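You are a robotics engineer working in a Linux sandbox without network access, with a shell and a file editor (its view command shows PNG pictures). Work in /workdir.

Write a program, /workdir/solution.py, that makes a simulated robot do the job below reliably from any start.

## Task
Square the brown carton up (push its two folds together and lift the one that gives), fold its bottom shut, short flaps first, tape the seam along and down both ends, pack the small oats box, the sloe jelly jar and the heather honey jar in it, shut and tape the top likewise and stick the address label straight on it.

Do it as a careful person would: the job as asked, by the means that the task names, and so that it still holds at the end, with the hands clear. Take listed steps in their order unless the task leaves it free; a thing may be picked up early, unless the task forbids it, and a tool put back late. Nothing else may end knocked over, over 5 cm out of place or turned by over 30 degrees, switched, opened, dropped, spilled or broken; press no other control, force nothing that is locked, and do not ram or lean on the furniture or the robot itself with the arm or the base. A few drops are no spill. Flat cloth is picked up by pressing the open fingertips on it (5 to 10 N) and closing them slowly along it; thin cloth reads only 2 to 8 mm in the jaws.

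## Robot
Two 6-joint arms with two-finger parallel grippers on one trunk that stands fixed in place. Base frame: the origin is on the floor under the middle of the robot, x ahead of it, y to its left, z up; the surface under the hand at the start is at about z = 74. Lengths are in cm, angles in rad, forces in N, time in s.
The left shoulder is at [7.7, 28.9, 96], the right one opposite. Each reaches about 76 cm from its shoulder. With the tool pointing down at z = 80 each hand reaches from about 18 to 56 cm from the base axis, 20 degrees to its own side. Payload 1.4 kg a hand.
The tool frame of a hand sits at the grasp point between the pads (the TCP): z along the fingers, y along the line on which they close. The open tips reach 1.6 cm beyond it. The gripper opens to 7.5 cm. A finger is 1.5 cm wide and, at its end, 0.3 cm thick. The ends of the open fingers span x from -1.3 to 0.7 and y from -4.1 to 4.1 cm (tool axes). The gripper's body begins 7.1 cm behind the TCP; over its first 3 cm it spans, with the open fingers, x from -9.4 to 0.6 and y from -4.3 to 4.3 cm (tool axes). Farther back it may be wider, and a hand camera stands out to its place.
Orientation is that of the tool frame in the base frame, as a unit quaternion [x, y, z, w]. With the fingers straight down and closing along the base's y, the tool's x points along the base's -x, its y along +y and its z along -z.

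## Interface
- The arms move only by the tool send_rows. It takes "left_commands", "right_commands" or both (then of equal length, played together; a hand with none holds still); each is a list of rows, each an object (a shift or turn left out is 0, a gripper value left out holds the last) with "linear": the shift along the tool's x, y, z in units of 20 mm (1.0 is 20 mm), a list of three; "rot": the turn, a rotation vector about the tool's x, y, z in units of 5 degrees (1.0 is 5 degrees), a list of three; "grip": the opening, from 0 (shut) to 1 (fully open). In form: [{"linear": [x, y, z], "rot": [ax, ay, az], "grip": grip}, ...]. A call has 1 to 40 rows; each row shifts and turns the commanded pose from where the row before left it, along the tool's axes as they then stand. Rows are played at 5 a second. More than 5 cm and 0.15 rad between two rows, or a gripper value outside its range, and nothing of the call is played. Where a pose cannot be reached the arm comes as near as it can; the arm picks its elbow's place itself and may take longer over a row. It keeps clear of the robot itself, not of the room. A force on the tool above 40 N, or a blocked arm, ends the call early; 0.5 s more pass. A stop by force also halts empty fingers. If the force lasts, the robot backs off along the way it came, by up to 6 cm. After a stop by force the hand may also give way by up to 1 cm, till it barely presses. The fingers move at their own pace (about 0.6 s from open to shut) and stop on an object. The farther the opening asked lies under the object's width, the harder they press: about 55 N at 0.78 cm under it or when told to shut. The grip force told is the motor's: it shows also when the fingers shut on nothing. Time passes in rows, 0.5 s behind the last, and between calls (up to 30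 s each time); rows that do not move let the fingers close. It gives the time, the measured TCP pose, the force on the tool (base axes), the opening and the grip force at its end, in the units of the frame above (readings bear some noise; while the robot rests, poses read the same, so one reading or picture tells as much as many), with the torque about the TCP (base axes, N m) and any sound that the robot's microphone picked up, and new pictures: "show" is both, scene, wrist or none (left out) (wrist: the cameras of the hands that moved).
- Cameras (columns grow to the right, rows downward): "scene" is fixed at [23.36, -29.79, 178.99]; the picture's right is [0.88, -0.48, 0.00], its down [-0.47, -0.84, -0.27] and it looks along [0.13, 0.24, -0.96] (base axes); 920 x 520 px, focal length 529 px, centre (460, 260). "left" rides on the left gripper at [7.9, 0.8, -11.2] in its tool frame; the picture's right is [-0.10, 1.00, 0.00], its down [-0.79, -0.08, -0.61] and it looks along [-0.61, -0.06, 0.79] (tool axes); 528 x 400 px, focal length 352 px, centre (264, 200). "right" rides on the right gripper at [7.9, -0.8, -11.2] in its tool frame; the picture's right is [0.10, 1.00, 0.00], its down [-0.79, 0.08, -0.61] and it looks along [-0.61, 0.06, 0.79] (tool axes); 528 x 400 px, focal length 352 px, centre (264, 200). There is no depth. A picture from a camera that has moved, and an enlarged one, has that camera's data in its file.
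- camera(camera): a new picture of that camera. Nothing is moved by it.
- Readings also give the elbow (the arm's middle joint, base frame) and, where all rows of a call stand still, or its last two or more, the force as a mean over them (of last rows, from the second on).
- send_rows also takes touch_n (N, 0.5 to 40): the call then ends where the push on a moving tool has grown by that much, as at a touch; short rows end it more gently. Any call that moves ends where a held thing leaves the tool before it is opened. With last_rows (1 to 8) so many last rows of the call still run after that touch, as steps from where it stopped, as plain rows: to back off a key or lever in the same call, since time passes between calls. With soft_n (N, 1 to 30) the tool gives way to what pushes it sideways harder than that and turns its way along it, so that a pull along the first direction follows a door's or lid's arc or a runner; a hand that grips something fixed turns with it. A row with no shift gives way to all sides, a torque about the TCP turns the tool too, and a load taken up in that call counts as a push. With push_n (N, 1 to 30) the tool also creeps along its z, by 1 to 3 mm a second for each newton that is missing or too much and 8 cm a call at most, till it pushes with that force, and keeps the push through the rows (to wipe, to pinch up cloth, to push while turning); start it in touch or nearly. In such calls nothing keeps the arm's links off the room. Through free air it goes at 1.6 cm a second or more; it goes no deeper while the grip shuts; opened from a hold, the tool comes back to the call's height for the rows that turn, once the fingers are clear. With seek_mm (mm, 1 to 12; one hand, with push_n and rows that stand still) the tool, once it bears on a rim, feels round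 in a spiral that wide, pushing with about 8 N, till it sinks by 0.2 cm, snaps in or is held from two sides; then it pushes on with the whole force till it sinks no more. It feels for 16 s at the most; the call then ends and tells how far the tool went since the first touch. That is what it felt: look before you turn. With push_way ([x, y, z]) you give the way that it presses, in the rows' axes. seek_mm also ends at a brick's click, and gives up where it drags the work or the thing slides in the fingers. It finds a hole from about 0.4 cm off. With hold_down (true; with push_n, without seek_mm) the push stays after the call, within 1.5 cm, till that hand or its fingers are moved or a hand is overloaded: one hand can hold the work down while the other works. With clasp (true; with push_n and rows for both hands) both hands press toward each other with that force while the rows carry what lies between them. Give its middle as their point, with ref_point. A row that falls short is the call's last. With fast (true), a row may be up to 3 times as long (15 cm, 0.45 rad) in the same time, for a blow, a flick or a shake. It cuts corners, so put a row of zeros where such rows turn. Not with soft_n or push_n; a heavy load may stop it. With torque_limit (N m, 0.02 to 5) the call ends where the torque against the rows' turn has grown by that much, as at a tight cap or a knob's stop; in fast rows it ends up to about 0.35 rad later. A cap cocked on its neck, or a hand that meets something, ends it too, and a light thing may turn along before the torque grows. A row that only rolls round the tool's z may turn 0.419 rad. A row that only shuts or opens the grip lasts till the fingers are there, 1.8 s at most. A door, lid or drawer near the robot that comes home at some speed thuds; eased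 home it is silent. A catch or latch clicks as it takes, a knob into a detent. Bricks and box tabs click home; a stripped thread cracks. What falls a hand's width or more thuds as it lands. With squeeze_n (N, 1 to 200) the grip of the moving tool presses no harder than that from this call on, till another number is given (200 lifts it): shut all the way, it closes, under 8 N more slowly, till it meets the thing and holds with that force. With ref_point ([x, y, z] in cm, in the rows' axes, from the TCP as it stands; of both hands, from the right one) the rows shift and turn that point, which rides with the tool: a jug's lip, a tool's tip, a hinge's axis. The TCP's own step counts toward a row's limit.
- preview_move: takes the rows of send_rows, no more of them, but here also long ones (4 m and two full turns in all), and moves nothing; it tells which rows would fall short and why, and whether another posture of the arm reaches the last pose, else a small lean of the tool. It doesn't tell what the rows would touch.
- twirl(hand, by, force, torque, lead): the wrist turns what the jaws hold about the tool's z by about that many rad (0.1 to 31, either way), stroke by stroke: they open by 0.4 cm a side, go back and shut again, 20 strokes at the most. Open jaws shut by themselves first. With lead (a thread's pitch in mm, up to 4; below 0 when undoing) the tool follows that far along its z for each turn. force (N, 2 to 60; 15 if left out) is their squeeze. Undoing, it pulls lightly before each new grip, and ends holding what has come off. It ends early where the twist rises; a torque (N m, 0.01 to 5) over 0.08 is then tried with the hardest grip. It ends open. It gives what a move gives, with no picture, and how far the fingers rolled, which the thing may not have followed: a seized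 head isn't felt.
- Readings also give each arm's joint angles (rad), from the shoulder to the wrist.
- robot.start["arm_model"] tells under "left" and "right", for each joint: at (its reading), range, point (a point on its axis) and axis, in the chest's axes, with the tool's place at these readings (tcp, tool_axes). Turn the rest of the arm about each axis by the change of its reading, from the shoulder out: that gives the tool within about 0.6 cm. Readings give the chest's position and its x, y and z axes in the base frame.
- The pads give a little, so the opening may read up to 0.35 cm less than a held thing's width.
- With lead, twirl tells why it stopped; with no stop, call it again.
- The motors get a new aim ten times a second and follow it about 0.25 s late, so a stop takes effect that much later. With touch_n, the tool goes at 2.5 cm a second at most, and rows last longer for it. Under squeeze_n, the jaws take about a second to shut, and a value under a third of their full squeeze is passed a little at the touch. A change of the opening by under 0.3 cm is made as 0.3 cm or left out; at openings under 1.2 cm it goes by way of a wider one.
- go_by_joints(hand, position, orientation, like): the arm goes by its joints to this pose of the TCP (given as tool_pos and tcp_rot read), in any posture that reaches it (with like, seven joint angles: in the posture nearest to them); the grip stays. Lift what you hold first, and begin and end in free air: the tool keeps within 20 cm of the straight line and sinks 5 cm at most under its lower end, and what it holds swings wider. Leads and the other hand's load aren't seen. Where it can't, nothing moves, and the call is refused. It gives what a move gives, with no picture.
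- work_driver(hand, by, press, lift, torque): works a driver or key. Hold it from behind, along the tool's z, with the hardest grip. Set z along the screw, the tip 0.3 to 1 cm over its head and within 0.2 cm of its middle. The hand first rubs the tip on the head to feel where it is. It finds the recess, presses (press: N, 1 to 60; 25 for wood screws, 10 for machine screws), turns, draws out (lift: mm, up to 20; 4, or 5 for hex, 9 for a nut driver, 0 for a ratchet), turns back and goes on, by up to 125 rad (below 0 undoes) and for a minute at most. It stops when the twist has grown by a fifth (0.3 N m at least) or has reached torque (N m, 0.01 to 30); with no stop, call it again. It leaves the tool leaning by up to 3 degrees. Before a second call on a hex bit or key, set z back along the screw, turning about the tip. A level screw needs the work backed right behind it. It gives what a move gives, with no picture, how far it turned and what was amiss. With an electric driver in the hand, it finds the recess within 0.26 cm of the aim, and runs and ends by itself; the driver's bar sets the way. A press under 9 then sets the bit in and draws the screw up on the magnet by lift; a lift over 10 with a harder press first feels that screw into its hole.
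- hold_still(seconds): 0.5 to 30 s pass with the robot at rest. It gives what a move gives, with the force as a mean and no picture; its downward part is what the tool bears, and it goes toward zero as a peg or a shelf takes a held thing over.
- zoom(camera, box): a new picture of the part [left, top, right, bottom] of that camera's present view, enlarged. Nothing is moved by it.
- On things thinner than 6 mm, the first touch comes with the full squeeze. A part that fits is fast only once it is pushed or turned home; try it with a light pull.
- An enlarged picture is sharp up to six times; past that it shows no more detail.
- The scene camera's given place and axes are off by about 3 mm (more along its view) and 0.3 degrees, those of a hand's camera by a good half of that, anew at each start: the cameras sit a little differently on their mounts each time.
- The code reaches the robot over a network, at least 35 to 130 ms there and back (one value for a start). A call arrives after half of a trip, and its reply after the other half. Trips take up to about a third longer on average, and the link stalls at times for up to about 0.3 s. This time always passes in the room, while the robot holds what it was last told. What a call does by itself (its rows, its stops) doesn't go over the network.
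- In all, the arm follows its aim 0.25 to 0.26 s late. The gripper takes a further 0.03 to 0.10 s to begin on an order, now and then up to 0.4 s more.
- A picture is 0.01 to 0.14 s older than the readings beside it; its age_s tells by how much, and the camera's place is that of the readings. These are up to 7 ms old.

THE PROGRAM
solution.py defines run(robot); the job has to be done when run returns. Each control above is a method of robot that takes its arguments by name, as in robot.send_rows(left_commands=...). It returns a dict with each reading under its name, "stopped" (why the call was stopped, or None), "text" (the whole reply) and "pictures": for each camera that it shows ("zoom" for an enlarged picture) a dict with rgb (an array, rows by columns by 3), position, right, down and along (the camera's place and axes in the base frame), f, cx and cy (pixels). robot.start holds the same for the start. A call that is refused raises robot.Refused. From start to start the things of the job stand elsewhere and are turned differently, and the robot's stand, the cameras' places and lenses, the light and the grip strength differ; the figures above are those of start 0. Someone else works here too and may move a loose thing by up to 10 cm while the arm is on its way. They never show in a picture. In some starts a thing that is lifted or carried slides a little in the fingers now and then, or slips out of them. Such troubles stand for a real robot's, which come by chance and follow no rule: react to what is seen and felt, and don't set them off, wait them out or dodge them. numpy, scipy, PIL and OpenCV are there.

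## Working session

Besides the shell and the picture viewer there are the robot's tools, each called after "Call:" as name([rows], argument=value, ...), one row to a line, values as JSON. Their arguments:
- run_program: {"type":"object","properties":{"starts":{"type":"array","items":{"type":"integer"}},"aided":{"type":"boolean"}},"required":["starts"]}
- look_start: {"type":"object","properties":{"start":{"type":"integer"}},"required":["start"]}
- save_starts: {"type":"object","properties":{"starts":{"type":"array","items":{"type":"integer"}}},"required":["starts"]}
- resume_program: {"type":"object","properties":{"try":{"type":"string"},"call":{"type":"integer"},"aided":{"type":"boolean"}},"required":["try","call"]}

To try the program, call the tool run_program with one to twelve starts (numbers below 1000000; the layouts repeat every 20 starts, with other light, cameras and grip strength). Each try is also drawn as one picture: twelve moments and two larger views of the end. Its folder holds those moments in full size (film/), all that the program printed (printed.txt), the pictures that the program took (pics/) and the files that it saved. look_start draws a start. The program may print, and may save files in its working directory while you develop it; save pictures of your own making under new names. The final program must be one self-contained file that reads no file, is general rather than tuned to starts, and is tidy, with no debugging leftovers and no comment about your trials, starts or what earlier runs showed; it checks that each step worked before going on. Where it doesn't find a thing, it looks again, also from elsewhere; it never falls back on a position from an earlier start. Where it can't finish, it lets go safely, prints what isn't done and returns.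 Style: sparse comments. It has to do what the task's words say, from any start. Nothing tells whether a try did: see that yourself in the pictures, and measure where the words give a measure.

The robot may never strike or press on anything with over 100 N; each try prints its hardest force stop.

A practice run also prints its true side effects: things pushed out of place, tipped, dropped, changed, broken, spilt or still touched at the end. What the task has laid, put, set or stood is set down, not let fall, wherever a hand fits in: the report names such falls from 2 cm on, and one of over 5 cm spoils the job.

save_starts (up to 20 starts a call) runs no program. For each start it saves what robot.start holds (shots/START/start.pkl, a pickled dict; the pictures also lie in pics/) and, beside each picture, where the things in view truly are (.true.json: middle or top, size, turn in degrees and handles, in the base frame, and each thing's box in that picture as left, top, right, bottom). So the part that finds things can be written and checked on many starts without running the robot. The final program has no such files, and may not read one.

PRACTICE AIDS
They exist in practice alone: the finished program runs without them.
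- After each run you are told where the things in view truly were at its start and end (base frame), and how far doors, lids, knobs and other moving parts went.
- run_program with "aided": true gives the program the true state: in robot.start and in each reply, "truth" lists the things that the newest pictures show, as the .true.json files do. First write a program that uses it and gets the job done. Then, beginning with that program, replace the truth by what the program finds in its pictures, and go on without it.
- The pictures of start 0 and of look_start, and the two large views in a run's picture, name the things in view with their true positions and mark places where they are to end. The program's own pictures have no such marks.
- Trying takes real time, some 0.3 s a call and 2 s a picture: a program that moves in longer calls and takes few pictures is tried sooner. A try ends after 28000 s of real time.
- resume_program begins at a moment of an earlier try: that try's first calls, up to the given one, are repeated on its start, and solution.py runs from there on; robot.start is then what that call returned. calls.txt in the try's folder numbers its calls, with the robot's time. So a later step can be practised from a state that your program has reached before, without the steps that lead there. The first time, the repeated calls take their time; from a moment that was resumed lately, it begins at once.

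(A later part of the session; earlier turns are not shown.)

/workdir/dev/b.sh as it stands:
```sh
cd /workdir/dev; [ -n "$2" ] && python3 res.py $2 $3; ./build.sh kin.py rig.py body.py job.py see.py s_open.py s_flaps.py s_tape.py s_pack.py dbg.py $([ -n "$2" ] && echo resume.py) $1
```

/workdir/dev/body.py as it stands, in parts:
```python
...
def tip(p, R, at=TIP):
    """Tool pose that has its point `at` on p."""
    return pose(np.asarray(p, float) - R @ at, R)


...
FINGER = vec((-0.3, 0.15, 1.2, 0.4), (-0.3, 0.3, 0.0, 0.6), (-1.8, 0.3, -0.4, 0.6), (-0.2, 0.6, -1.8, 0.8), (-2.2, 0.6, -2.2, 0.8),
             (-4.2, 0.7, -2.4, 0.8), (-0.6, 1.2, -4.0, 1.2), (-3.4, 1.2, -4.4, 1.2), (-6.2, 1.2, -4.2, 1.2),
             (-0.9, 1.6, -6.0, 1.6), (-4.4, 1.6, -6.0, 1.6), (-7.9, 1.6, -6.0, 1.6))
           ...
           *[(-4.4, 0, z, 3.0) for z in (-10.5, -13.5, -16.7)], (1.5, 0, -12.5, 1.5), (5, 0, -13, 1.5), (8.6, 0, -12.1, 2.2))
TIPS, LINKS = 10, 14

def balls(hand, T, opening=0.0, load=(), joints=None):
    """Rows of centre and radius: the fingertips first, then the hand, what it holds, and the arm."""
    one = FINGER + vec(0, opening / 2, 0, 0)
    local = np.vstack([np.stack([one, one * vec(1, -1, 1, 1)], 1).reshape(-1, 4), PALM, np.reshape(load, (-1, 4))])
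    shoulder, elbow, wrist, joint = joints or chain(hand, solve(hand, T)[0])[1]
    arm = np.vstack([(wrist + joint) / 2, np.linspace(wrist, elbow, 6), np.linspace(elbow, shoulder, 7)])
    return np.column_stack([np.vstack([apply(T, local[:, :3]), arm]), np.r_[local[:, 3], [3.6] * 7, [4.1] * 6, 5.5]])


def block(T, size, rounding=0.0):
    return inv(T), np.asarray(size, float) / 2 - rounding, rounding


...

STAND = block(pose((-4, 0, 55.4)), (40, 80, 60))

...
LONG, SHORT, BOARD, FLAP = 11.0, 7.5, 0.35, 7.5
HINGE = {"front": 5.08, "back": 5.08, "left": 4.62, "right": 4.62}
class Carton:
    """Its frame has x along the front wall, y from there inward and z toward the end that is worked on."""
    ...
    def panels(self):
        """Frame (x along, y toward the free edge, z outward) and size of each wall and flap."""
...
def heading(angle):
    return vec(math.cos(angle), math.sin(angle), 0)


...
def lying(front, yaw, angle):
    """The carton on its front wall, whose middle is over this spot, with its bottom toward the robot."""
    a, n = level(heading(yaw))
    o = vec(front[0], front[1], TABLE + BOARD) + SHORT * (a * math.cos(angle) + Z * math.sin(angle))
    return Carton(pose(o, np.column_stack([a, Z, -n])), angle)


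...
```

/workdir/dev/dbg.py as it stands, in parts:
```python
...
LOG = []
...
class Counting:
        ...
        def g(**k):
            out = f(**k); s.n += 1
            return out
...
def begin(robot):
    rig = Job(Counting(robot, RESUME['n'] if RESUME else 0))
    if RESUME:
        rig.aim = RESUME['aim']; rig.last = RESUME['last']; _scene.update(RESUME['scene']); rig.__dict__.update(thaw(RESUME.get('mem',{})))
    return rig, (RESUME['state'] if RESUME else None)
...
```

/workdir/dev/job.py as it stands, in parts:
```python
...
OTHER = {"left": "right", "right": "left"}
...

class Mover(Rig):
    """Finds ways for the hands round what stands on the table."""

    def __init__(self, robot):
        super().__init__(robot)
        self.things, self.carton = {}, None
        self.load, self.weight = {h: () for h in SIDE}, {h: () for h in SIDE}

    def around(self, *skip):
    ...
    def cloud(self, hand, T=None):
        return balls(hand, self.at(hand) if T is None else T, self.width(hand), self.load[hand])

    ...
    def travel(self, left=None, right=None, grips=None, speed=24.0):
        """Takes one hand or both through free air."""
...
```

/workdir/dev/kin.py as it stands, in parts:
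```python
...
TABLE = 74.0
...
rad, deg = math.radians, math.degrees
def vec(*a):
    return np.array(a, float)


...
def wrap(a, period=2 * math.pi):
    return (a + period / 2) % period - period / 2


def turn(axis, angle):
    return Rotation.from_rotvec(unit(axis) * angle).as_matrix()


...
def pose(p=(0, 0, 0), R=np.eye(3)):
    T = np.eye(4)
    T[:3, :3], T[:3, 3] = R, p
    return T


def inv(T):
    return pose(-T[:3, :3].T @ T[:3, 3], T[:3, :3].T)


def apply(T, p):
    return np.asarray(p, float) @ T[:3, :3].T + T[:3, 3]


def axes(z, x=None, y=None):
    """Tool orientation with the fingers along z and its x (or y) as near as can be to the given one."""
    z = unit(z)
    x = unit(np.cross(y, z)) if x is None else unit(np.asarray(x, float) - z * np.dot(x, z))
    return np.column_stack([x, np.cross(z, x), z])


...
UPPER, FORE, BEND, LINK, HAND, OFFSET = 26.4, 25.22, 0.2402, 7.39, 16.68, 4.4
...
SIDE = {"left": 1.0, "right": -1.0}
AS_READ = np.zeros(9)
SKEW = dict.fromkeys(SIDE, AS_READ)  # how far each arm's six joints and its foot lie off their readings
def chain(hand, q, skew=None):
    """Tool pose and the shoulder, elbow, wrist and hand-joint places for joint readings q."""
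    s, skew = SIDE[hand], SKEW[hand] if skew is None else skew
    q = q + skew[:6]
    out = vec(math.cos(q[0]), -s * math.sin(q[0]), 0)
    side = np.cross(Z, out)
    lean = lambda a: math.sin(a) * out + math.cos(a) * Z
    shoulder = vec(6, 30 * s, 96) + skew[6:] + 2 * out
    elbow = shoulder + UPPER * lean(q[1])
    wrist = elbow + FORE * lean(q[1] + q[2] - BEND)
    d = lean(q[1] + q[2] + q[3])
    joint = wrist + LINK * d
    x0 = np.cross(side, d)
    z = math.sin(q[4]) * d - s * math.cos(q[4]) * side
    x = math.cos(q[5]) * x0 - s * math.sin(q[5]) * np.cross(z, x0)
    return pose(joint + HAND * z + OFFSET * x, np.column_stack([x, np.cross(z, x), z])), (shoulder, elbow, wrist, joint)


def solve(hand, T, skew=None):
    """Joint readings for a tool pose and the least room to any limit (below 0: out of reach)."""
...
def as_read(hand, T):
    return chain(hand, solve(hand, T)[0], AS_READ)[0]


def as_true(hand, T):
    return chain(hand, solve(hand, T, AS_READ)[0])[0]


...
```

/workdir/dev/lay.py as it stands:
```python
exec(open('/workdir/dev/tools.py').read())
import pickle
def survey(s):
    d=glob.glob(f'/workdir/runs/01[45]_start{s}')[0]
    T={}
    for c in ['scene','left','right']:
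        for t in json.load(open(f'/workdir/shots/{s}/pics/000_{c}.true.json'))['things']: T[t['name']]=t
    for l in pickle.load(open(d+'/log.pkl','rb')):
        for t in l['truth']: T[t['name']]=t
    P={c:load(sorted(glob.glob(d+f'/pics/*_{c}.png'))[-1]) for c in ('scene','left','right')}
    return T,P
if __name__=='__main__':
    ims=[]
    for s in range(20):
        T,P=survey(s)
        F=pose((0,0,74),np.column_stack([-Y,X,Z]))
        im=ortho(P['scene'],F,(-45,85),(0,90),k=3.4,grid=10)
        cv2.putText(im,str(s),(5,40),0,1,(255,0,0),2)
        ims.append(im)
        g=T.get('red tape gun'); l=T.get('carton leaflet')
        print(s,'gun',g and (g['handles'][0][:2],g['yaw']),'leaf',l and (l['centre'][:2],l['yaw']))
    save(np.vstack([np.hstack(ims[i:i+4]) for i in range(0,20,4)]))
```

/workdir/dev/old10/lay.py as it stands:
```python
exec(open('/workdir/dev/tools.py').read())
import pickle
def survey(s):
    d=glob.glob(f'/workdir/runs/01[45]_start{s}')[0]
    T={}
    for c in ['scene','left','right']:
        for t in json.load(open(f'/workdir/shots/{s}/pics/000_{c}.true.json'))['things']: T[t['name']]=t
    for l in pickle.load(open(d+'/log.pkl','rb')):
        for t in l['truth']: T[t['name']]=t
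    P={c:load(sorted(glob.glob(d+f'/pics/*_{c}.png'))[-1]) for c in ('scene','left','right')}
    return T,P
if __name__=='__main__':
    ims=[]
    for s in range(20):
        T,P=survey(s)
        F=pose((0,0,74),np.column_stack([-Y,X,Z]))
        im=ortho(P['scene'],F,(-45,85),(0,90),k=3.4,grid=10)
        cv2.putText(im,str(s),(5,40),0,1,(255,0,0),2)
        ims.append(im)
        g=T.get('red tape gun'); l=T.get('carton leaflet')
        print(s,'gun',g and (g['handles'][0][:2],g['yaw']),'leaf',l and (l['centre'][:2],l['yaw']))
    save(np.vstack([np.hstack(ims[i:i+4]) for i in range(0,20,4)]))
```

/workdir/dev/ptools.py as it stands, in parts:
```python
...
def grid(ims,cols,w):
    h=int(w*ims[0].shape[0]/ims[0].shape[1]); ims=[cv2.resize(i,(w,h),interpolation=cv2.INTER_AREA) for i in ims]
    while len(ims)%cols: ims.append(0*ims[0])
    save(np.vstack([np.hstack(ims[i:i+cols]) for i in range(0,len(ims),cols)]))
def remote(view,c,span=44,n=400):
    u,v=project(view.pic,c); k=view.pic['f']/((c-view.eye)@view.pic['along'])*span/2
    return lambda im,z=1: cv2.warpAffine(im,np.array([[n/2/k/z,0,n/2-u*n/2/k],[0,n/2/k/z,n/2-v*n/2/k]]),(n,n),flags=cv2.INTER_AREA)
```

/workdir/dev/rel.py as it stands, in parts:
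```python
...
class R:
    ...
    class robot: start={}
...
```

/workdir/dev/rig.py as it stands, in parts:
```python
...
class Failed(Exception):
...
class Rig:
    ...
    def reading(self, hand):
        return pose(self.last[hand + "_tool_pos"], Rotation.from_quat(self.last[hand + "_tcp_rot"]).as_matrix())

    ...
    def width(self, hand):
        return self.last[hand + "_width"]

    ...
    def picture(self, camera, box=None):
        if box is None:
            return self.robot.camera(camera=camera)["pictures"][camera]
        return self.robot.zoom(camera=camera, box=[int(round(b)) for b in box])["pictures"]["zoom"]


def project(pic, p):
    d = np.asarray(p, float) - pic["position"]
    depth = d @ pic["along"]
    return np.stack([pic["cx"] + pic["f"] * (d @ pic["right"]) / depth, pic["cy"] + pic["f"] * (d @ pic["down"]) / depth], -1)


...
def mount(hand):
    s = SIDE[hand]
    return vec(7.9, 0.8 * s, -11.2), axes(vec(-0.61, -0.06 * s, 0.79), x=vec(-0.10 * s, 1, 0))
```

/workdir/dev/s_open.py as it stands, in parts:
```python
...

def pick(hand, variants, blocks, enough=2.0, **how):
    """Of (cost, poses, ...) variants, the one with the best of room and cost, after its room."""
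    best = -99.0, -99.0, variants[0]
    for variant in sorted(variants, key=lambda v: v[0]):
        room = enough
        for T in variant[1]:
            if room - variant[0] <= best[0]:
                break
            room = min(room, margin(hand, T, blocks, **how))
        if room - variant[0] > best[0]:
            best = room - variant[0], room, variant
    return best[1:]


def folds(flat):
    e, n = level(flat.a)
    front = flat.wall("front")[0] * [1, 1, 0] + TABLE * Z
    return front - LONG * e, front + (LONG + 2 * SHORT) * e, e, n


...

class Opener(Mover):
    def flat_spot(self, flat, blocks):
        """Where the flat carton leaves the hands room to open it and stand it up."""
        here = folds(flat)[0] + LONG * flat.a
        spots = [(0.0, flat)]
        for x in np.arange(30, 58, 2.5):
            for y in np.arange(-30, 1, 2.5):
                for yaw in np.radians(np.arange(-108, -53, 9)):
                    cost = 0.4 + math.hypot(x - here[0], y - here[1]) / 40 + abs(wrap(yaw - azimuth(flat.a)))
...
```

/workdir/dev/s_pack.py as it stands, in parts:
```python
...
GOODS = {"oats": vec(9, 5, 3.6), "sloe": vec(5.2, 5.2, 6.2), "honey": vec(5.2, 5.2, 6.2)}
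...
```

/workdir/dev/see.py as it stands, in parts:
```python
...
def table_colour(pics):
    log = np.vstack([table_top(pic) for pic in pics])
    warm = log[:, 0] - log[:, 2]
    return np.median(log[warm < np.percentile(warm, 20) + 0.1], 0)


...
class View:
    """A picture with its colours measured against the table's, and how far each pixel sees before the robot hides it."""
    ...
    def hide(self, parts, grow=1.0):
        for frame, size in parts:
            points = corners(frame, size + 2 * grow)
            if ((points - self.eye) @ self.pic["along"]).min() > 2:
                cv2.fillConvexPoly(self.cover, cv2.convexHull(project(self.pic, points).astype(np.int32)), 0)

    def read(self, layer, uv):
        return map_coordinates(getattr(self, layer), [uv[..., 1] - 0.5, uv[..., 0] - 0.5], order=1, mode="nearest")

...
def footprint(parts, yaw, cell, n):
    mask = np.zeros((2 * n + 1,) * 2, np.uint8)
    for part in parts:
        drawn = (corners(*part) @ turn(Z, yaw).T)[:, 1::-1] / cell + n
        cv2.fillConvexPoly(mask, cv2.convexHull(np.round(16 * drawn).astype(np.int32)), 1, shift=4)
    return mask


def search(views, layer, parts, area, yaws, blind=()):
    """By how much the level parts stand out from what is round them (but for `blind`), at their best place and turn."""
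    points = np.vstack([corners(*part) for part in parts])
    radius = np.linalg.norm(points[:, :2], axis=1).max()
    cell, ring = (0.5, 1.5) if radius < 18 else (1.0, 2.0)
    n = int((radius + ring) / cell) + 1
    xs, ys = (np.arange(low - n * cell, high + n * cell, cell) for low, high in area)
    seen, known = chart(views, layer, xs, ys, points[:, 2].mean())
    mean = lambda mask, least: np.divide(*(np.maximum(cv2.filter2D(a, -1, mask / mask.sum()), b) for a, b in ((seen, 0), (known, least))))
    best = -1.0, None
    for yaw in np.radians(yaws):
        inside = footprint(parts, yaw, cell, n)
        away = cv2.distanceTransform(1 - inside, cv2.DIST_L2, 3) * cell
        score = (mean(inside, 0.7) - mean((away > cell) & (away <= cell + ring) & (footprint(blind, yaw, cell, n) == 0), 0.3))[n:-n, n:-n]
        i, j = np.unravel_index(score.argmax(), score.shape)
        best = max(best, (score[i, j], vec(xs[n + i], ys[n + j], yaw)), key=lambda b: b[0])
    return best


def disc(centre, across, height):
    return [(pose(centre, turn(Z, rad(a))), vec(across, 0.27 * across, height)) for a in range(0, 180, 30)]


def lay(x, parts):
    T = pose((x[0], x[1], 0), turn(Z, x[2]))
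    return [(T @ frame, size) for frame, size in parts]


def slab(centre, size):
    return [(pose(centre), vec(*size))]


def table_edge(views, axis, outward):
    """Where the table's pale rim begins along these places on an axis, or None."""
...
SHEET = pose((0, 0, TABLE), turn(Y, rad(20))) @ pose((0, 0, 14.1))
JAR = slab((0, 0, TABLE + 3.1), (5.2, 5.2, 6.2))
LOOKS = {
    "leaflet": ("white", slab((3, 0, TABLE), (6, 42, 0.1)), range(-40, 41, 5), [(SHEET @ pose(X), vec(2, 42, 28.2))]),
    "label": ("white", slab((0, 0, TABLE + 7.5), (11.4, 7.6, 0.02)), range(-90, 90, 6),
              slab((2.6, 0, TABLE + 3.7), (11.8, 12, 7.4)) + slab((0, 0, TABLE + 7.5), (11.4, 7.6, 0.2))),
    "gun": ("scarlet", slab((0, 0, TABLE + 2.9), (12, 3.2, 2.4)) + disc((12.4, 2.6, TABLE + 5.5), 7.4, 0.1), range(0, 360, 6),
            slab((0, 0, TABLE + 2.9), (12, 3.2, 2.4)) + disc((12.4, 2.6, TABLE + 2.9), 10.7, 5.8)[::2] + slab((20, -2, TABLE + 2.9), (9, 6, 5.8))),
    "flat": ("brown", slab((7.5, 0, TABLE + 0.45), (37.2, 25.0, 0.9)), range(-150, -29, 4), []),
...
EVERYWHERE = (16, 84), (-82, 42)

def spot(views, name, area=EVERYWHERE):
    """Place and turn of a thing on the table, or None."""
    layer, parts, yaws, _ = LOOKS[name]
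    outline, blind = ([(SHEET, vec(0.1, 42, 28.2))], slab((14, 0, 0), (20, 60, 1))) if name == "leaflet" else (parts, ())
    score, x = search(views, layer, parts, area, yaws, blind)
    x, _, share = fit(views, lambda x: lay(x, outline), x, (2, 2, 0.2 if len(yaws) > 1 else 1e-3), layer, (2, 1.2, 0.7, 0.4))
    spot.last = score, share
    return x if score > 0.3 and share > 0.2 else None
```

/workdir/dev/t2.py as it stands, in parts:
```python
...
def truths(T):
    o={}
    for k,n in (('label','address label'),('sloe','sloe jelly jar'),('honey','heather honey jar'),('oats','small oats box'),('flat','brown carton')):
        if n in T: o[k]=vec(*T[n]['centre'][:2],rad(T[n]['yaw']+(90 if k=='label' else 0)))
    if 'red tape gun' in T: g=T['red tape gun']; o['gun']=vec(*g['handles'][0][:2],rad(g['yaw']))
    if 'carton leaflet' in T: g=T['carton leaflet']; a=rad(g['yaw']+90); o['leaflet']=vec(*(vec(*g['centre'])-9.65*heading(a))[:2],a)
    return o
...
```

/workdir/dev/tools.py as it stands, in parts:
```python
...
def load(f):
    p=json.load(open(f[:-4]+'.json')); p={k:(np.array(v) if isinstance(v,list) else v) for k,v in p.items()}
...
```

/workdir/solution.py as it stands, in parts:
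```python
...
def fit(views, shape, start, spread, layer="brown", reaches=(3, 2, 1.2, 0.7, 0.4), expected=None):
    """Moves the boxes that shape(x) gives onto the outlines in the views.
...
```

View /workdir/pics/z.jpg

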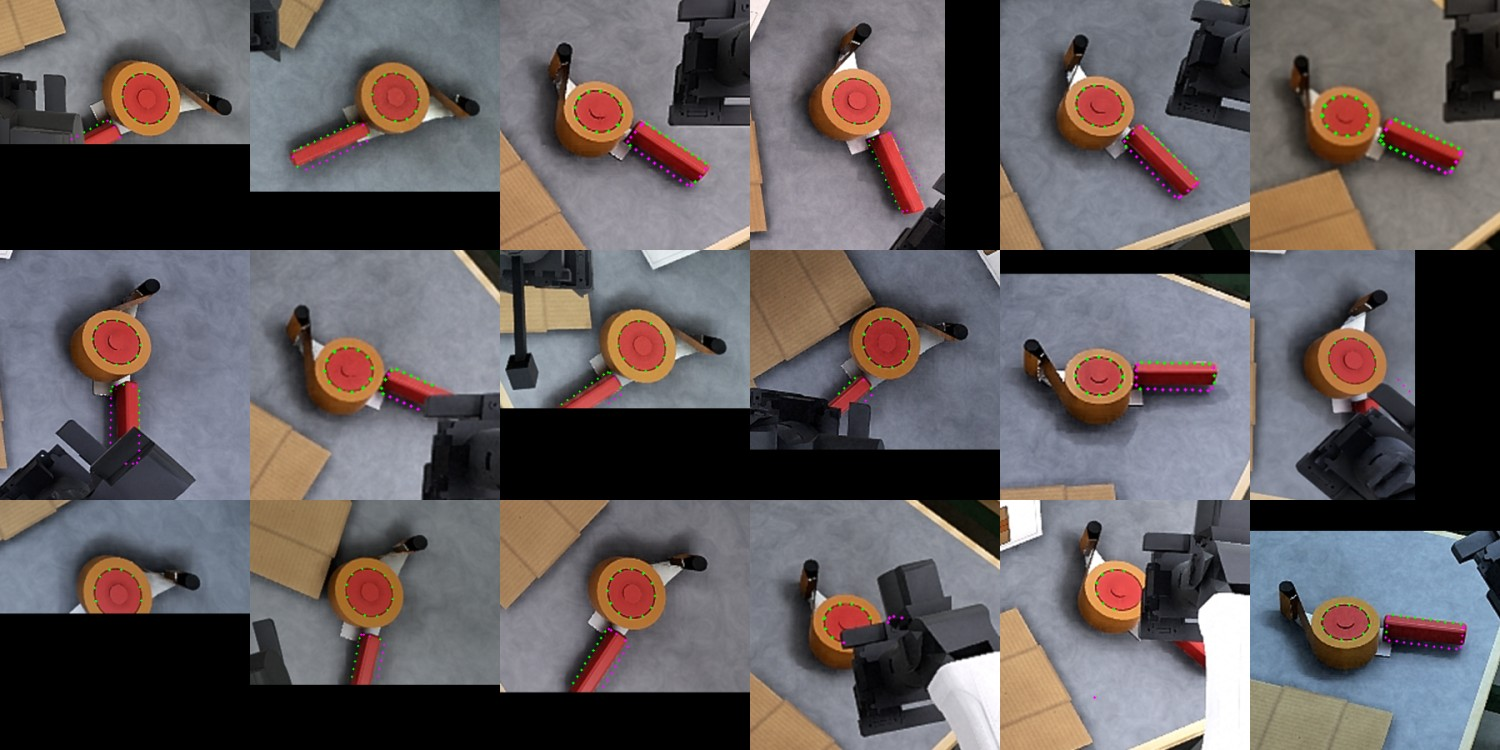

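```bash
cd /workdir/dev; cat > t3.py <<'E'
exec(open('t2.py').read().split("if __name__")[0])
ims=[]
for s,cam in ((1,'scene'),(4,'scene'),(10,'scene'),(17,'scene'),(8,'scene'),(18,'scene'),(1,'left'),(0,'start')):
    T,P=survey(s); l=pickle.load(open(glob.glob(f'/workdir/runs/01[45]_start{s}')[0]+'/log.pkl','rb'))[-1]
    w=0
    if cam=='start':
        P={'start':load('/workdir/shots/0/pics/000_left.png')}; st=pickle.load(open('/workdir/shots/0/start.pkl','rb')); w=7.5
        l={h:pose(st[h+'_tool_pos'],Rotation.from_quat(st[h+'_tcp_rot']).as_matrix()) for h in SIDE}
    hid=np.vstack([balls(h,l[h],w)[:24+12+3 if cam!='scene' else None]+vec(0,0,0,0.0) for h in SIDE])
    v=View(P[cam],table_colour([P[cam]]),hid)
    im=(255*(P[cam]['rgb']/255)**0.6).astype(np.uint8); cs,_=cv2.findContours((v.cover<900).astype(np.uint8),cv2.RETR_LIST,cv2.CHAIN_APPROX_NONE); cv2.drawContours(im,cs,-1,(255,0,255),1)
    ims.append(remote(v,apply(l['right'],(-2,0,-12)),44,400)(im) if cam=='scene' else cv2.resize(im,(400,400)))
grid(ims,4,380)
E
python3 t3.py
cat > t4.py <<'E'
exec(open('t2.py').read().split("if __name__")[0])
D=[]
for s in (1,2,3,6,7,9,10,11,15,19):
    T,P=survey(s); l=pickle.load(open(glob.glob(f'/workdir/runs/01[45]_start{s}')[0]+'/log.pkl','rb'))[-1]; tr=truths(T)
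    V=[View(P['scene'],table_colour([P['scene']]),np.vstack([balls(h,l[h],0)+vec(0,0,0,2.3) for h in SIDE]))]
    b=np.mean([(fit(V,lambda x:lay(x,LOOKS[n][1]),tr[n],(2,2,0.01),LOOKS[n][0])[0]-tr[n])[:2] for n in ('sloe','label') if n in tr],0)
    D.append((V,tr['gun']+vec(*b,0)))
for L,u0,W,H in ((12,0,2.4,2.4),(12,0,2.0,2.4),(12,0,2.4,2.0),(12,0,2.2,2.2),(12,0,2.0,2.8),(12.4,0.2,2.2,2.4),(13,0.3,2.2,2.4),(12,0,2.6,2.0)):
    parts=slab((u0,0,76.9),(L,W,H))+disc((12.4,2.6,79.5),7.4,0.1); E=[]
    for V,t in D:
        x,_,sh=fit(V,lambda x:lay(x,parts),t,(2,2,0.2),'scarlet',(1,0.7,0.4)); E.append([*(turn(Z,-t[2])[:2,:2]@(x-t)[:2]),deg(x[2]-t[2]),sh])
    print(L,W,H,np.mean(E,0),np.std(E,0))
E
python3 t4.py
```

```text
Traceback (most recent call last):
  File "/workdir/dev/t3.py", line 1, in <module>
    exec(open('t2.py').read().split("if __name__")[0])
    ~~~~^^^^^^^^^^^^^^^^^^^^^^^^^^^^^^^^^^^^^^^^^^^^^^
  File "<string>", line 1
    exec(open('/workdir/dev/ptools.py').read()); exec(open('/workdir/dev/lay.py').read().split("
                                                                                               ^
SyntaxError: unterminated string literal (detected at line 1)
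Traceback (most recent call last):
  File "/workdir/dev/t4.py", line 1, in <module>
    exec(open('t2.py').read().split("if __name__")[0])
    ~~~~^^^^^^^^^^^^^^^^^^^^^^^^^^^^^^^^^^^^^^^^^^^^^^
  File "<string>", line 1
    exec(open('/workdir/dev/ptools.py').read()); exec(open('/workdir/dev/lay.py').read().split("
                                                                                               ^
SyntaxError: unterminated string literal (detected at line 1)
```

View /workdir/pics/z.jpg

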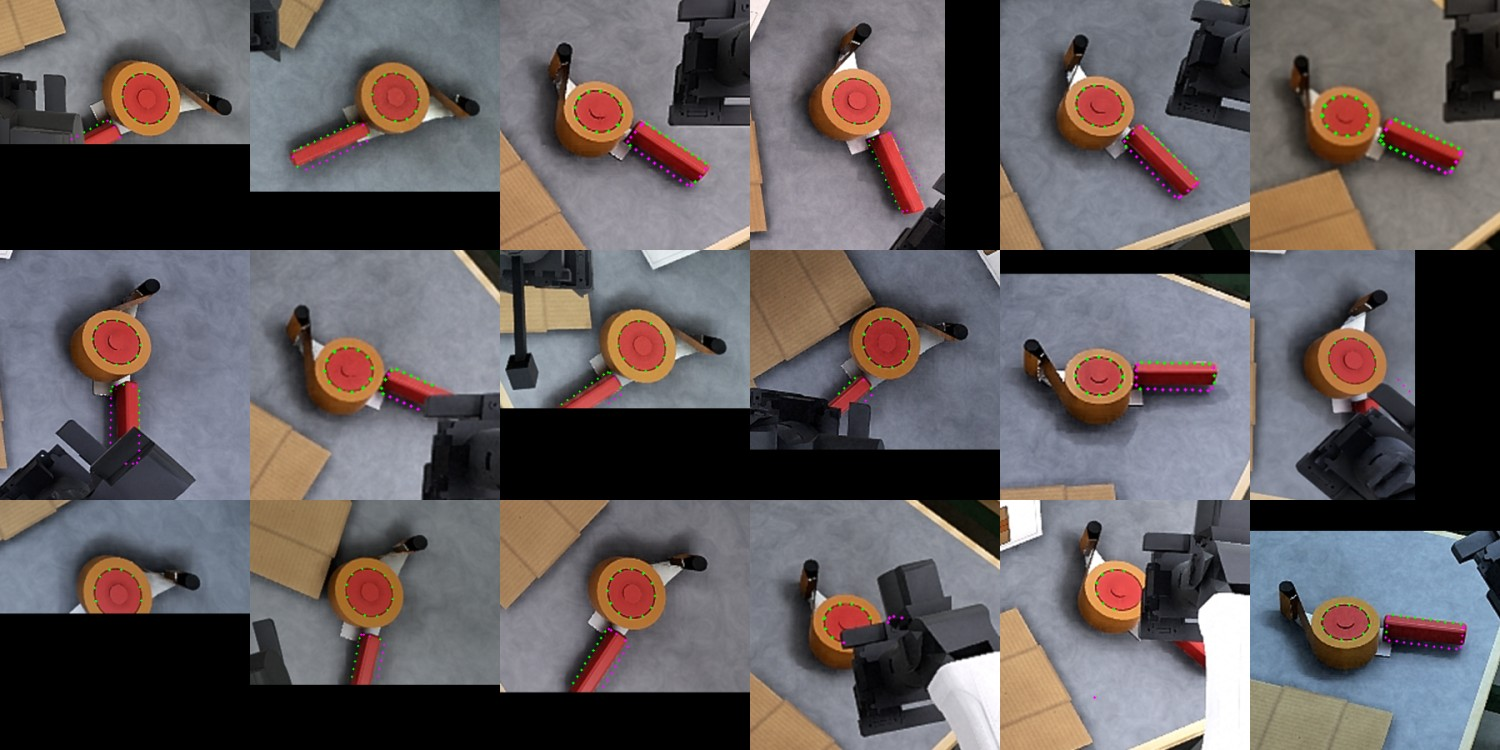

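```bash
cd /workdir/dev; python3 - <<'E'
t=open('t2.py').read(); i=t.index("\nif __name__")
open('pt2.py','w').write(t[:i]+'\n')
for f in ('t3.py','t4.py'):
    s=open(f).read().split('\n',1)[1]; open(f,'w').write("exec(open('/workdir/dev/pt2.py').read())\n"+s)
E
python3 t3.py; python3 t4.py
```

```text
12 2.4 2.4 [0.64 0.21 0.31 0.78] [0.2  0.2  0.43 0.07]
12 2.0 2.4 [0.66 0.17 0.27 0.65] [0.15 0.26 0.83 0.1 ]
12 2.4 2.0 [0.67 0.14 0.46 0.7 ] [0.17 0.19 0.53 0.13]
12 2.2 2.2 [0.66 0.15 0.33 0.7 ] [0.15 0.21 0.58 0.12]
12 2.0 2.8 [0.65 0.22 0.09 0.75] [0.17 0.23 0.6  0.07]
12.4 2.2 2.4 [0.62 0.19 0.2  0.78] [0.2  0.19 0.35 0.11]
13 2.2 2.4 [ 0.59  0.25 -0.06  0.77] [0.19 0.24 0.59 0.09]
12 2.6 2.0 [0.66 0.17 0.35 0.78] [0.18 0.2  0.48 0.09]
```

View /workdir/pics/z.jpg

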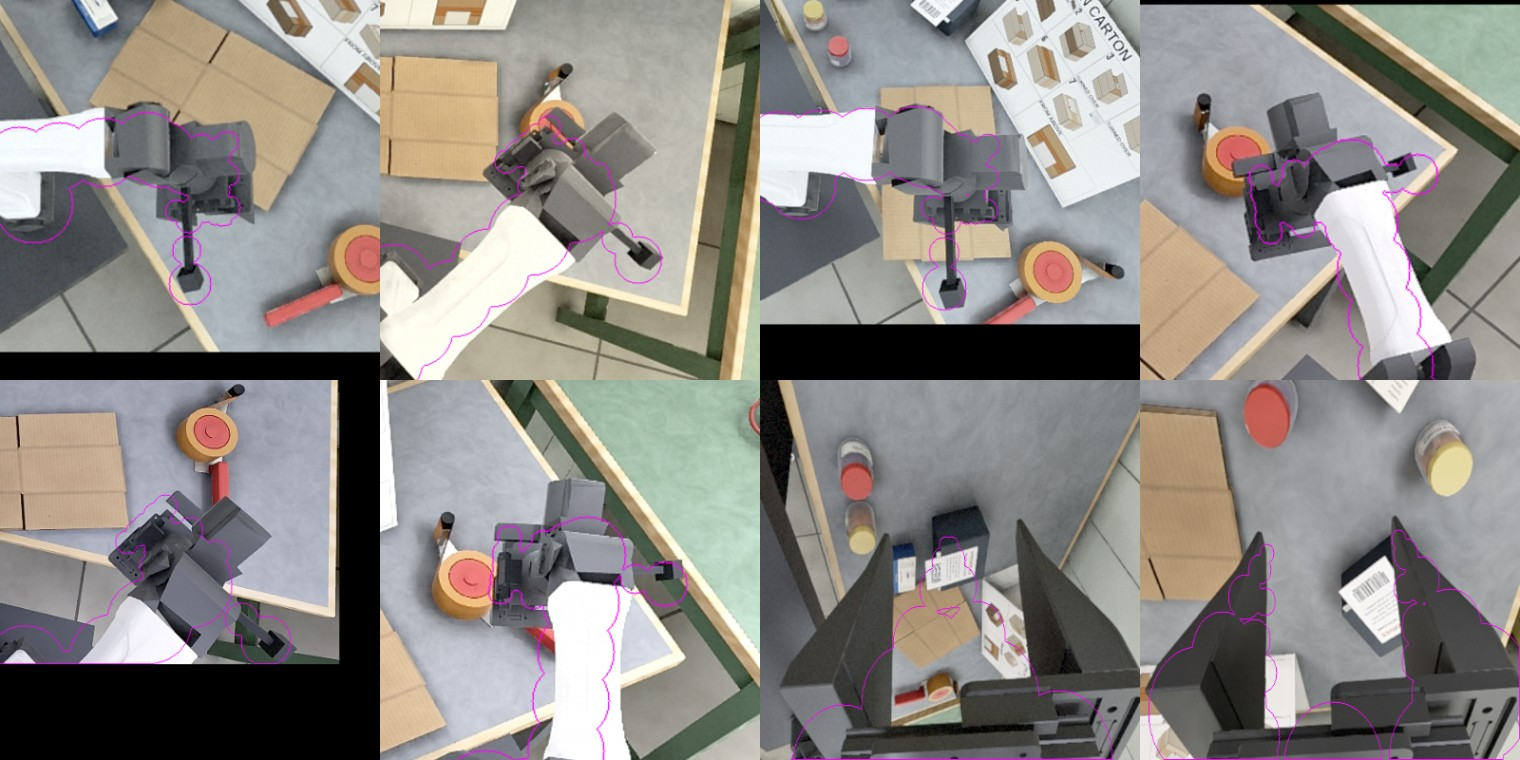

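```bash
cd /workdir/dev; python3 - <<'E'
k=open('kin.py').read()
k=k.replace("(shoulder, elbow, wrist, joint)\n","(shoulder, elbow, wrist, joint - 4.8 * x0)\n").replace("shoulder, elbow, wrist and hand-joint places","places of shoulder, elbow, wrist and wrist motor")
open('kin.py','w').write(k)
b=open('body.py').read()
b=b.replace("shoulder, elbow, wrist, joint = joints or","shoulder, elbow, wrist, motor = joints or").replace("arm = np.vstack([(wrist + joint) / 2,","arm = np.vstack([motor, (wrist + apply(T, (-OFFSET, 0, -HAND))) / 2,").replace("[3.6] * 7","[3.6] * 8").replace("TIPS, LINKS = 10, 14","TIPS, LINKS = 10, 15")
b=b.replace("STAND = block(pose((-4, 0, 55.4)), (40, 80, 60))","BODY = pose((-4, 0, 55.4)), vec(40, 80, 60)\nSTAND = block(*BODY)")
open('body.py','w').write(b)
s=open('see.py').read()
a=s.index("    best = -1.0, None\n    for yaw in np.radians(yaws)"); b=s.index("def disc")
s=s[:a]+'''    scores = []
    for yaw in np.radians(yaws):
        inside = footprint(parts, yaw, cell, n)
        away = cv2.distanceTransform(1 - inside, cv2.DIST_L2, 3) * cell
        scores.append((mean(inside, 0.7) - mean((away > cell) & (away <= cell + ring) & (footprint(blind, yaw, cell, n) == 0), 0.3))[n:-n, n:-n])
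    score, turns = np.max(scores, 0), np.argmax(scores, 0)
    for _ in range(3):
        i, j = np.unravel_index(score.argmax(), score.shape)
        yield score[i, j], vec(xs[n + i], ys[n + j], rad(yaws[turns[i, j]]))
        score[max(0, i - n // 2):i + n // 2, max(0, j - n // 2):j + n // 2] = -1


'''+s[b:]
s=s.replace("at their best place and turn.","at their best places and turns.")
s=s.replace("slab((0, 0, TABLE + 2.9), (12, 3.2, 2.4)) + disc((12.4, 2.6, TABLE + 5.5), 7.4, 0.1)","HANDLE + disc((13, 2.8, TABLE + 5.5), 7.4, 0.1)").replace("slab((0, 0, TABLE + 2.9), (12, 3.2, 2.4)) + disc((12.4, 2.6, TABLE + 2.9), 10.7, 5.8)[::2]","HANDLE + disc((13, 2.8, TABLE + 2.9), 10.7, 5.8)").replace("JAR = slab(","HANDLE = slab((0.6, 0.2, TABLE + 2.9), (12.4, 2.4, 2.4))\nJAR = slab(")
a=s.index("def spot(")
s=s[:a]+'''def spot(views, name, area=EVERYWHERE):
    """Place and turn of a thing on the table, or None."""
    layer, parts, yaws, _ = LOOKS[name]
    outline, blind = ([(SHEET, vec(0.1, 42, 28.2))], slab((14, 0, 0), (20, 60, 1))) if name == "leaflet" else (parts, ())
    best = 0.1, None
    for score, x in search(views, layer, parts, area, yaws, blind):
        if score > max(0.35, best[0]):
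            x, doubt, share = fit(views, lambda x: lay(x, outline), x, (2, 2, 0.2 if len(yaws) > 1 else 1e-3), layer, (2, 1.2, 0.7, 0.4))
            if score * share > best[0] and (doubt < (0.5, 0.5, 0.06)).all():
                best = score * share, x
    spot.last = best[0]
    return best[1]
'''
open('see.py','w').write(s)
E
cat > s_look.py <<'E'


# ---------------------------------------------------------------- looking about

UNSEEN = [block(pose((55, -20, TABLE)), (80, 150, 20)), block(pose((75, -20, TABLE)), (50, 150, 56))]
HOME = vec(0.56, 0.3, 1.5, 1.31, 1.56, 0.56)
SKEW_SPREAD = np.r_[np.radians([0.7, 1, 1.3, 2, 1.2, 4]), 0.6, 0.6, 0.5]


def carried(pic, T):
    return {**pic, "position": apply(T, pic["position"]), **{key: T[:3, :3] @ pic[key] for key in ("right", "down", "along")}}


def skewed(hand, p):
    """Joint offsets p[:6], with the foot moved so that the tool at home is off by p[6:]."""
    moved = chain(hand, HOME, np.r_[p[:6], 0, 0, 0])[0] - chain(hand, HOME, AS_READ)[0]
    return np.r_[p[:6], p[6:] - moved[:3, 3]]


def vantages(hand, target, distances, slopes=(85, 70, 55, 42)):
    """Poses, with their joint readings, that have the target in the free part of the hand's picture."""
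    eye, camera = mount(hand)
    for slope, around, roll in itertools.product(np.radians(slopes), *[np.radians(np.arange(0, 360, 30))] * 2):
        back = heading(around) * math.cos(slope) + Z * math.sin(slope)
        R = axes(-back, x=heading(roll)) @ turn(X, -0.27) @ camera.T
        for distance in distances:
            T = tip(target + distance * back, R, eye)
            q, room = solve(hand, T)
            if room > 0.12:
                yield T, q


def hidden(eye, points, cloud):
    """The share of the points that the balls hide from this eye."""
    rays, centres = points - eye, cloud[:, :3] - eye
    along = rays @ centres.T / np.linalg.norm(rays, axis=1)[:, None]
    return ((centres ** 2).sum(1) - along ** 2 < (cloud[:, 3] + 1.5) ** 2).any(1).mean()


def varied(carton, x):
    rise = SHORT * (math.sin(x[3]) - math.sin(carton.angle)) * carton.b[2]
    return Carton(pose(carton.o + vec(x[0], x[1], rise), turn(Z, x[2]) @ carton.T[:3, :3]), x[3], zip(HINGE, x[4:]), carton.lower)


def track(views, guess, loose=2.0, shear=0.03, bend=0.15):
    """The carton as the views show it, the share of its outline that was met and its doubt in cm."""
    start = vec(0, 0, 0, guess.angle, *guess.flaps.values())
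    x, doubt, share = fit(views, lambda x: varied(guess, x).panels().values(), start, [loose, loose, loose / 15, shear] + [bend] * 4, "brown",
                          (1.5 * loose, loose, 1.2, 0.7, 0.4))
    return varied(guess, x), share, max(doubt[:4] * (1, 1, 11, 7))


class Seer(Mover):
    def __init__(self, robot):
        super().__init__(robot)
        self.grey, self.places = {}, {}
        self.scene = robot.start["pictures"]["scene"]

    def view(self, camera, box=None, pic=None):
        pic = pic or self.picture(camera, box)
        if camera not in self.grey:
            self.grey[camera] = table_colour([pic, self.robot.start["pictures"][camera]])
        grown = lambda cloud, by: cloud + vec(0, 0, 0, by)
        hiding = np.vstack([grown(self.cloud(h)[:2 * len(FINGER)], 0.35) if h == camera else grown(self.cloud(h), 1.3) for h in SIDE])
        if camera in SIDE:
            pic = carried(pic, self.at(camera) @ inv(self.reading(camera)))
        view = View(pic, self.grey[camera], hiding)
        view.hide([BODY])
        view.hand = camera if camera in SIDE else None
        if view.hand:
            view.tool, view.q = self.at(camera), solve(camera, self.at(camera))[0]
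            view.cover[300:] = 0
        return view

    def views_of(self, target, span, hands=SIDE):
        """An enlarged scene picture round the target, and one of each hand that has it before its camera."""
        views, size = [], vec(*self.scene["rgb"].shape[1::-1])
        middle = project(self.scene, target)
        half = size / size[1] * min(size[1], self.scene["f"] * span / ((target - self.scene["position"]) @ self.scene["along"])) / 2
        if (np.abs(middle - size / 2) < size / 2 + 10).all():
            middle = np.clip(middle, half, size - half)
            views.append(self.view("scene", [*(middle - half), *(middle + half)]))
        for hand in hands:
            eye, camera = mount(hand)
            x, y, z = camera.T @ (apply(inv(self.at(hand)), target) - eye)
            if 8 < z < 60 and abs(x) < 0.75 * z + span / 8 and abs(y + 0.15 * z) < 0.42 * z + span / 8:
                views.append(self.view(hand))
        return views

    def vantage(self, hand, target, distances, price, other):
        blocks = self.around() + (self.carton.blocks() if self.carton else [])
        variants = [(price(T, q), [T]) for T, q in vantages(hand, target, distances)]
        return pick(hand, variants, blocks, enough=3.0, opening=self.width(hand), load=self.load[hand], other=other + vec(0, 0, 0, 3))[1][1][0] if variants else self.at(hand)

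    def watch(self, targets, distances, shown, hands=SIDE):
        """Takes the hands to where each sees its target and hides little of the `shown` points from the scene camera."""
        at = {h: self.at(h) for h in SIDE}
        for h in hands:
            here = solve(h, at[h])[0]
            price = lambda T, q: 4 * hidden(self.scene["position"], shown, balls(h, T)) + 0.25 * np.linalg.norm(q - here) - SIDE[h] * (T[1, 3] - targets[h][1]) / 60
            at[h] = self.vantage(h, targets[h], distances, price, self.cloud(OTHER[h], at[OTHER[h]]))
        self.travel(**{h: at[h] for h in hands})

    def note(self, name, x):
        self.places[name] = x
        self.things[name] = [block(frame, size, 2.4 if LOOKS[name][3] is JAR else 0) for frame, size in lay(x, LOOKS[name][3])]

    def calibrate(self, views, flat):
        """Looks at the flat carton from many postures, to learn how far the arms lie off their readings."""
        target, used = apply(pose((*flat[:2], TABLE), turn(Z, flat[2])), 7.5 * X), {h: [] for h in SIDE}
        for _ in range(5):
            at = {h: self.at(h) for h in SIDE}
            for h in SIDE:
                price = lambda T, q: 0.3 * np.linalg.norm(q - HOME) - min((np.linalg.norm((q - p) * (1.5, 1.5, 1.5, 1, 1, 0.6)) for p in used[h]), default=0)
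                at[h] = self.vantage(h, target, (28, 36, 44), price, self.cloud(OTHER[h], at[OTHER[h]]))
                used[h].append(solve(h, at[h])[0])
            self.travel(**at)
            views += [self.view(h) for h in SIDE]
        self.watch({h: target for h in SIDE}, (40, 48), np.array([frame[:3, 3] for frame, _ in lying(flat, flat[2], 0).panels().values()]))
        views += self.views_of(target, 55)
        skew = lambda x, h: skewed(h, x[3:12] if h == "left" else x[12:])
        warp = lambda x, v: v.tool @ inv(chain(v.hand, v.q, skew(x, v.hand))[0]) if v.hand else np.eye(4)
        x, doubt, share = fit(views, lambda x: lay(x, LOOKS["flat"][1]), np.r_[flat, np.zeros(18)], np.r_[1, 1, 0.1, SKEW_SPREAD, SKEW_SPREAD],
                              "brown", (6, 4, 3, 2, 1.2, 0.7, 0.4), warp=warp)
        print('   calibrated', share, np.degrees(x[3:9]).round(1), x[9:12], np.degrees(x[12:18]).round(1), x[18:]); self.cal = views, x, warp
        for view in views:
            view.pic = carried(view.pic, inv(warp(x, view)))
            view.eye = view.pic["position"]
        aims = {h: as_read(h, self.aim[h]) for h in SIDE}
        SKEW.update({h: skew(x, h) for h in SIDE})
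        self.aim = {h: as_true(h, aims[h]) for h in SIDE}
        return x[:3]

    def survey(self):
        self.things["unseen"] = UNSEEN
        table = vec(*itertools.product(range(25, 70, 8), range(-65, 30, 8), [TABLE]))
        rounds = [{"left": vec(x, left, TABLE), "right": vec(x, right, TABLE)} for x, left, right in ((42, 15, -60), (58, 5, -35), (30, 20, -55), (55, 25, -65))]
        views, flat = [], None
        for targets in rounds:
            self.watch(targets, (40, 48), table)
            views += [self.view(camera) for camera in ("scene", *SIDE)]
            flat = spot([v for v in views if not v.hand], "flat")
            if flat is not None:
                break
        else:
            raise Failed("the flat carton was not found")
        flat = self.calibrate(views, flat)
        self.carton, fresh = lying(flat, flat[2], rad(2)), views
        for targets in rounds[1:] + [None]:
            for view in fresh:
                view.hide(lay(flat, LOOKS["flat"][1]) + [part for name, x in self.places.items() for part in lay(x, LOOKS[name][3])], 0.3)
            for name in ("leaflet", "label", "gun", *GOODS):
                x = None if name in self.places else spot(views, name, ((45, 90), (-70, 30)) if name == "leaflet" else EVERYWHERE)
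                if x is not None:
                    self.note(name, x); print(f'{name} {spot.last:.1f}', end=' ')
                    for view in views:
                        view.hide(lay(x, LOOKS[name][3]), 0.3)
            missing = [name for name in ("leaflet", "label", "gun", *GOODS) if name not in self.places]
            if not missing or not targets:
                break
            self.watch(targets, (32, 40), table)
            fresh = [self.view(camera) for camera in ("scene", *SIDE)]
            views = views + fresh
        if set(missing) - {"leaflet"}:
            raise Failed("not found: " + ", ".join(missing))
        self.things["unseen"] = UNSEEN[1:] if missing else []
        near, left = table_edge(views, 0, np.arange(44, 11, -0.5)), table_edge(views, 1, np.arange(22, 60, 0.5))
        self.edge = near - 1.5 if near else 16.0
        self.end = left or max(self.places[name][1] for name in GOODS) + 3
E
python3 - <<'E'
o=open('/workdir/dev/s_open.py').read()
a=o.index('def pick'); b=o.index('def folds')
pick=o[a:b]; o=o[:a]+o[b:]; o=o.replace('class Opener(Mover)','class Opener(Seer)')
open('/workdir/dev/s_open.py','w').write(o)
j=open('/workdir/dev/job.py').read(); j=j.replace('class Mover(Rig)',pick+'class Mover(Rig)'); open('/workdir/dev/job.py','w').write(j)
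E
sed -i 's/see.py s_open.py/see.py s_look.py s_open.py/' b.sh; cat mock.py | head -40; cat res.py
cat > e30.py <<'E'
def truths(T):
    o={}
    for k,n in (('label','address label'),('sloe','sloe jelly jar'),('honey','heather honey jar'),('oats','small oats box'),('flat','brown carton')):
        if n in T: o[k]=vec(*T[n]['centre'][:2],rad(T[n]['yaw']+(90 if k=='label' else 0)))
    if 'red tape gun' in T: g=T['red tape gun']; o['gun']=vec(*g['handles'][0][:2],rad(g['yaw']))
    if 'carton leaflet' in T: g=T['carton leaflet']; a=rad(g['yaw']+90); o['leaflet']=vec(*(vec(*g['centre'])-9.65*heading(a))[:2],a)
    return o
def run(robot):
    rig, st = begin(robot); rig.survey(); print('edge',rig.edge,rig.end, 't',rig.last['time'])
    tr=truths({t['name']:t for l in LOG for t in l['truth']})
    got={**rig.places,'flat':rig.cal[1][:3]}
    print(*[f"{n}({(x-tr[n])[0]:.1f},{(x-tr[n])[1]:.1f},{deg(wrap((x-tr[n])[2],math.pi))*(n not in('sloe','honey')):.0f})" for n,x in got.items() if n in tr])
    views,x,_=rig.cal
    for n in ('sloe','gun'):
        print(n,*[f"{v.hand or 's'}"[0]+str((r[0]-tr[n])[:2].round(1)) for v in views for v.cover in [np.where(np.arange(v.cover.shape[0])[:,None]<(300 if v.hand else 999),np.where(v.cover==0,999,v.cover),0)] for r in [fit([v],lambda x:lay(x,LOOKS[n][1]),got[n],(2,2,0.01),LOOKS[n][0],(2,1.2,0.7,0.4))] if r[2]>0.5])
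E
./b.sh e30.py
```

```text
"""Kinematic dry run of solution.py: only checks reach and row limits."""
import sys, pickle, json, numpy as np, importlib.util, os
from scipy.spatial.transform import Rotation
spec = importlib.util.spec_from_file_location('sol', '/workdir/solution.py'); sol = importlib.util.module_from_spec(spec); spec.loader.exec_module(sol)
class Mock:
    class Refused(Exception): pass
    def __init__(s, n, start=None):
        s.start = pickle.load(open(f'/workdir/shots/{n}/start.pkl','rb'))
        T = {}
        for c in ['scene','left','right']:
            for t in json.load(open(f'/workdir/shots/{n}/pics/000_{c}.true.json'))['things']: T[t['name']] = t
        s.start['truth'] = list(T.values())
        if start: s.start.update(start)
        s.T = {h: sol.pose(s.start[h+'_tool_pos'], Rotation.from_quat(s.start[h+'_tcp_rot']).as_matrix()) for h in sol.SIDE}
        if getattr(sol,'RESUME',None): s.T = {h: T.copy() for h,T in sol.RESUME['aim'].items()}
        s.t = 0; s.n = 0; s.w = {h: s.start[h+'_width'] for h in sol.SIDE}
    def reply(s):
        r = dict(s.start); r['time'] = s.t; r['text'] = ''; r['stopped'] = None
        for h in sol.SIDE:
            r[h+'_tool_pos'] = s.T[h][:3,3].tolist(); r[h+'_tcp_rot'] = Rotation.from_matrix(s.T[h][:3,:3]).as_quat().tolist(); r[h+'_width'] = s.w[h]
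        r['pictures'] = dict(s.start['pictures']); r['pictures']['zoom'] = r['pictures']['scene']
        return r
    def send_rows(s, left_commands=None, right_commands=None, **o):
        s.n += 1
        for h, rows in (('left', left_commands), ('right', right_commands)):
            if not rows: continue
            assert len(rows) <= 40
            worst = (9, None)
            for r in rows:
                l, a = np.array(r.get('linear',[0,0,0]))*2, np.array(r.get('rot',[0,0,0]))*np.radians(5)
                assert np.linalg.norm(l) <= 5.001 and np.linalg.norm(a) <= 0.1501, (l, a)
                s.T[h] = s.T[h] @ sol.pose(l, Rotation.from_rotvec(a).as_matrix())
                if 'grip' in r: s.w[h] = r['grip']*7.5
                q, room = sol.solve(h, s.T[h])
                if room < worst[0]: worst = (room, q, s.T[h][:3,3])
            if worst[0] < 0.04: print('MOCK call', s.n, h, 'room %.2f' % worst[0], np.round(worst[1],2), np.round(worst[2],1))
        s.t += len(left_commands or right_commands)/5 + 0.6
        return s.reply()
    def camera(s, **k): s.n += 1; return s.reply()
    zoom = hold_still = camera
import sys,glob,pickle,base64
run=glob.glob('/workdir/runs/%03d_*'%int(sys.argv[1]))[0]
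b=open(f'{run}/ck_{sys.argv[2]}.pkl','rb').read()
open('/workdir/dev/resume.py','w').write(f"import base64\nRESUME = pickle.loads(base64.b64decode({base64.b64encode(b)!r}))\n")
print(run.split('/')[-1], 'call', pickle.loads(b)['n'])
built
```

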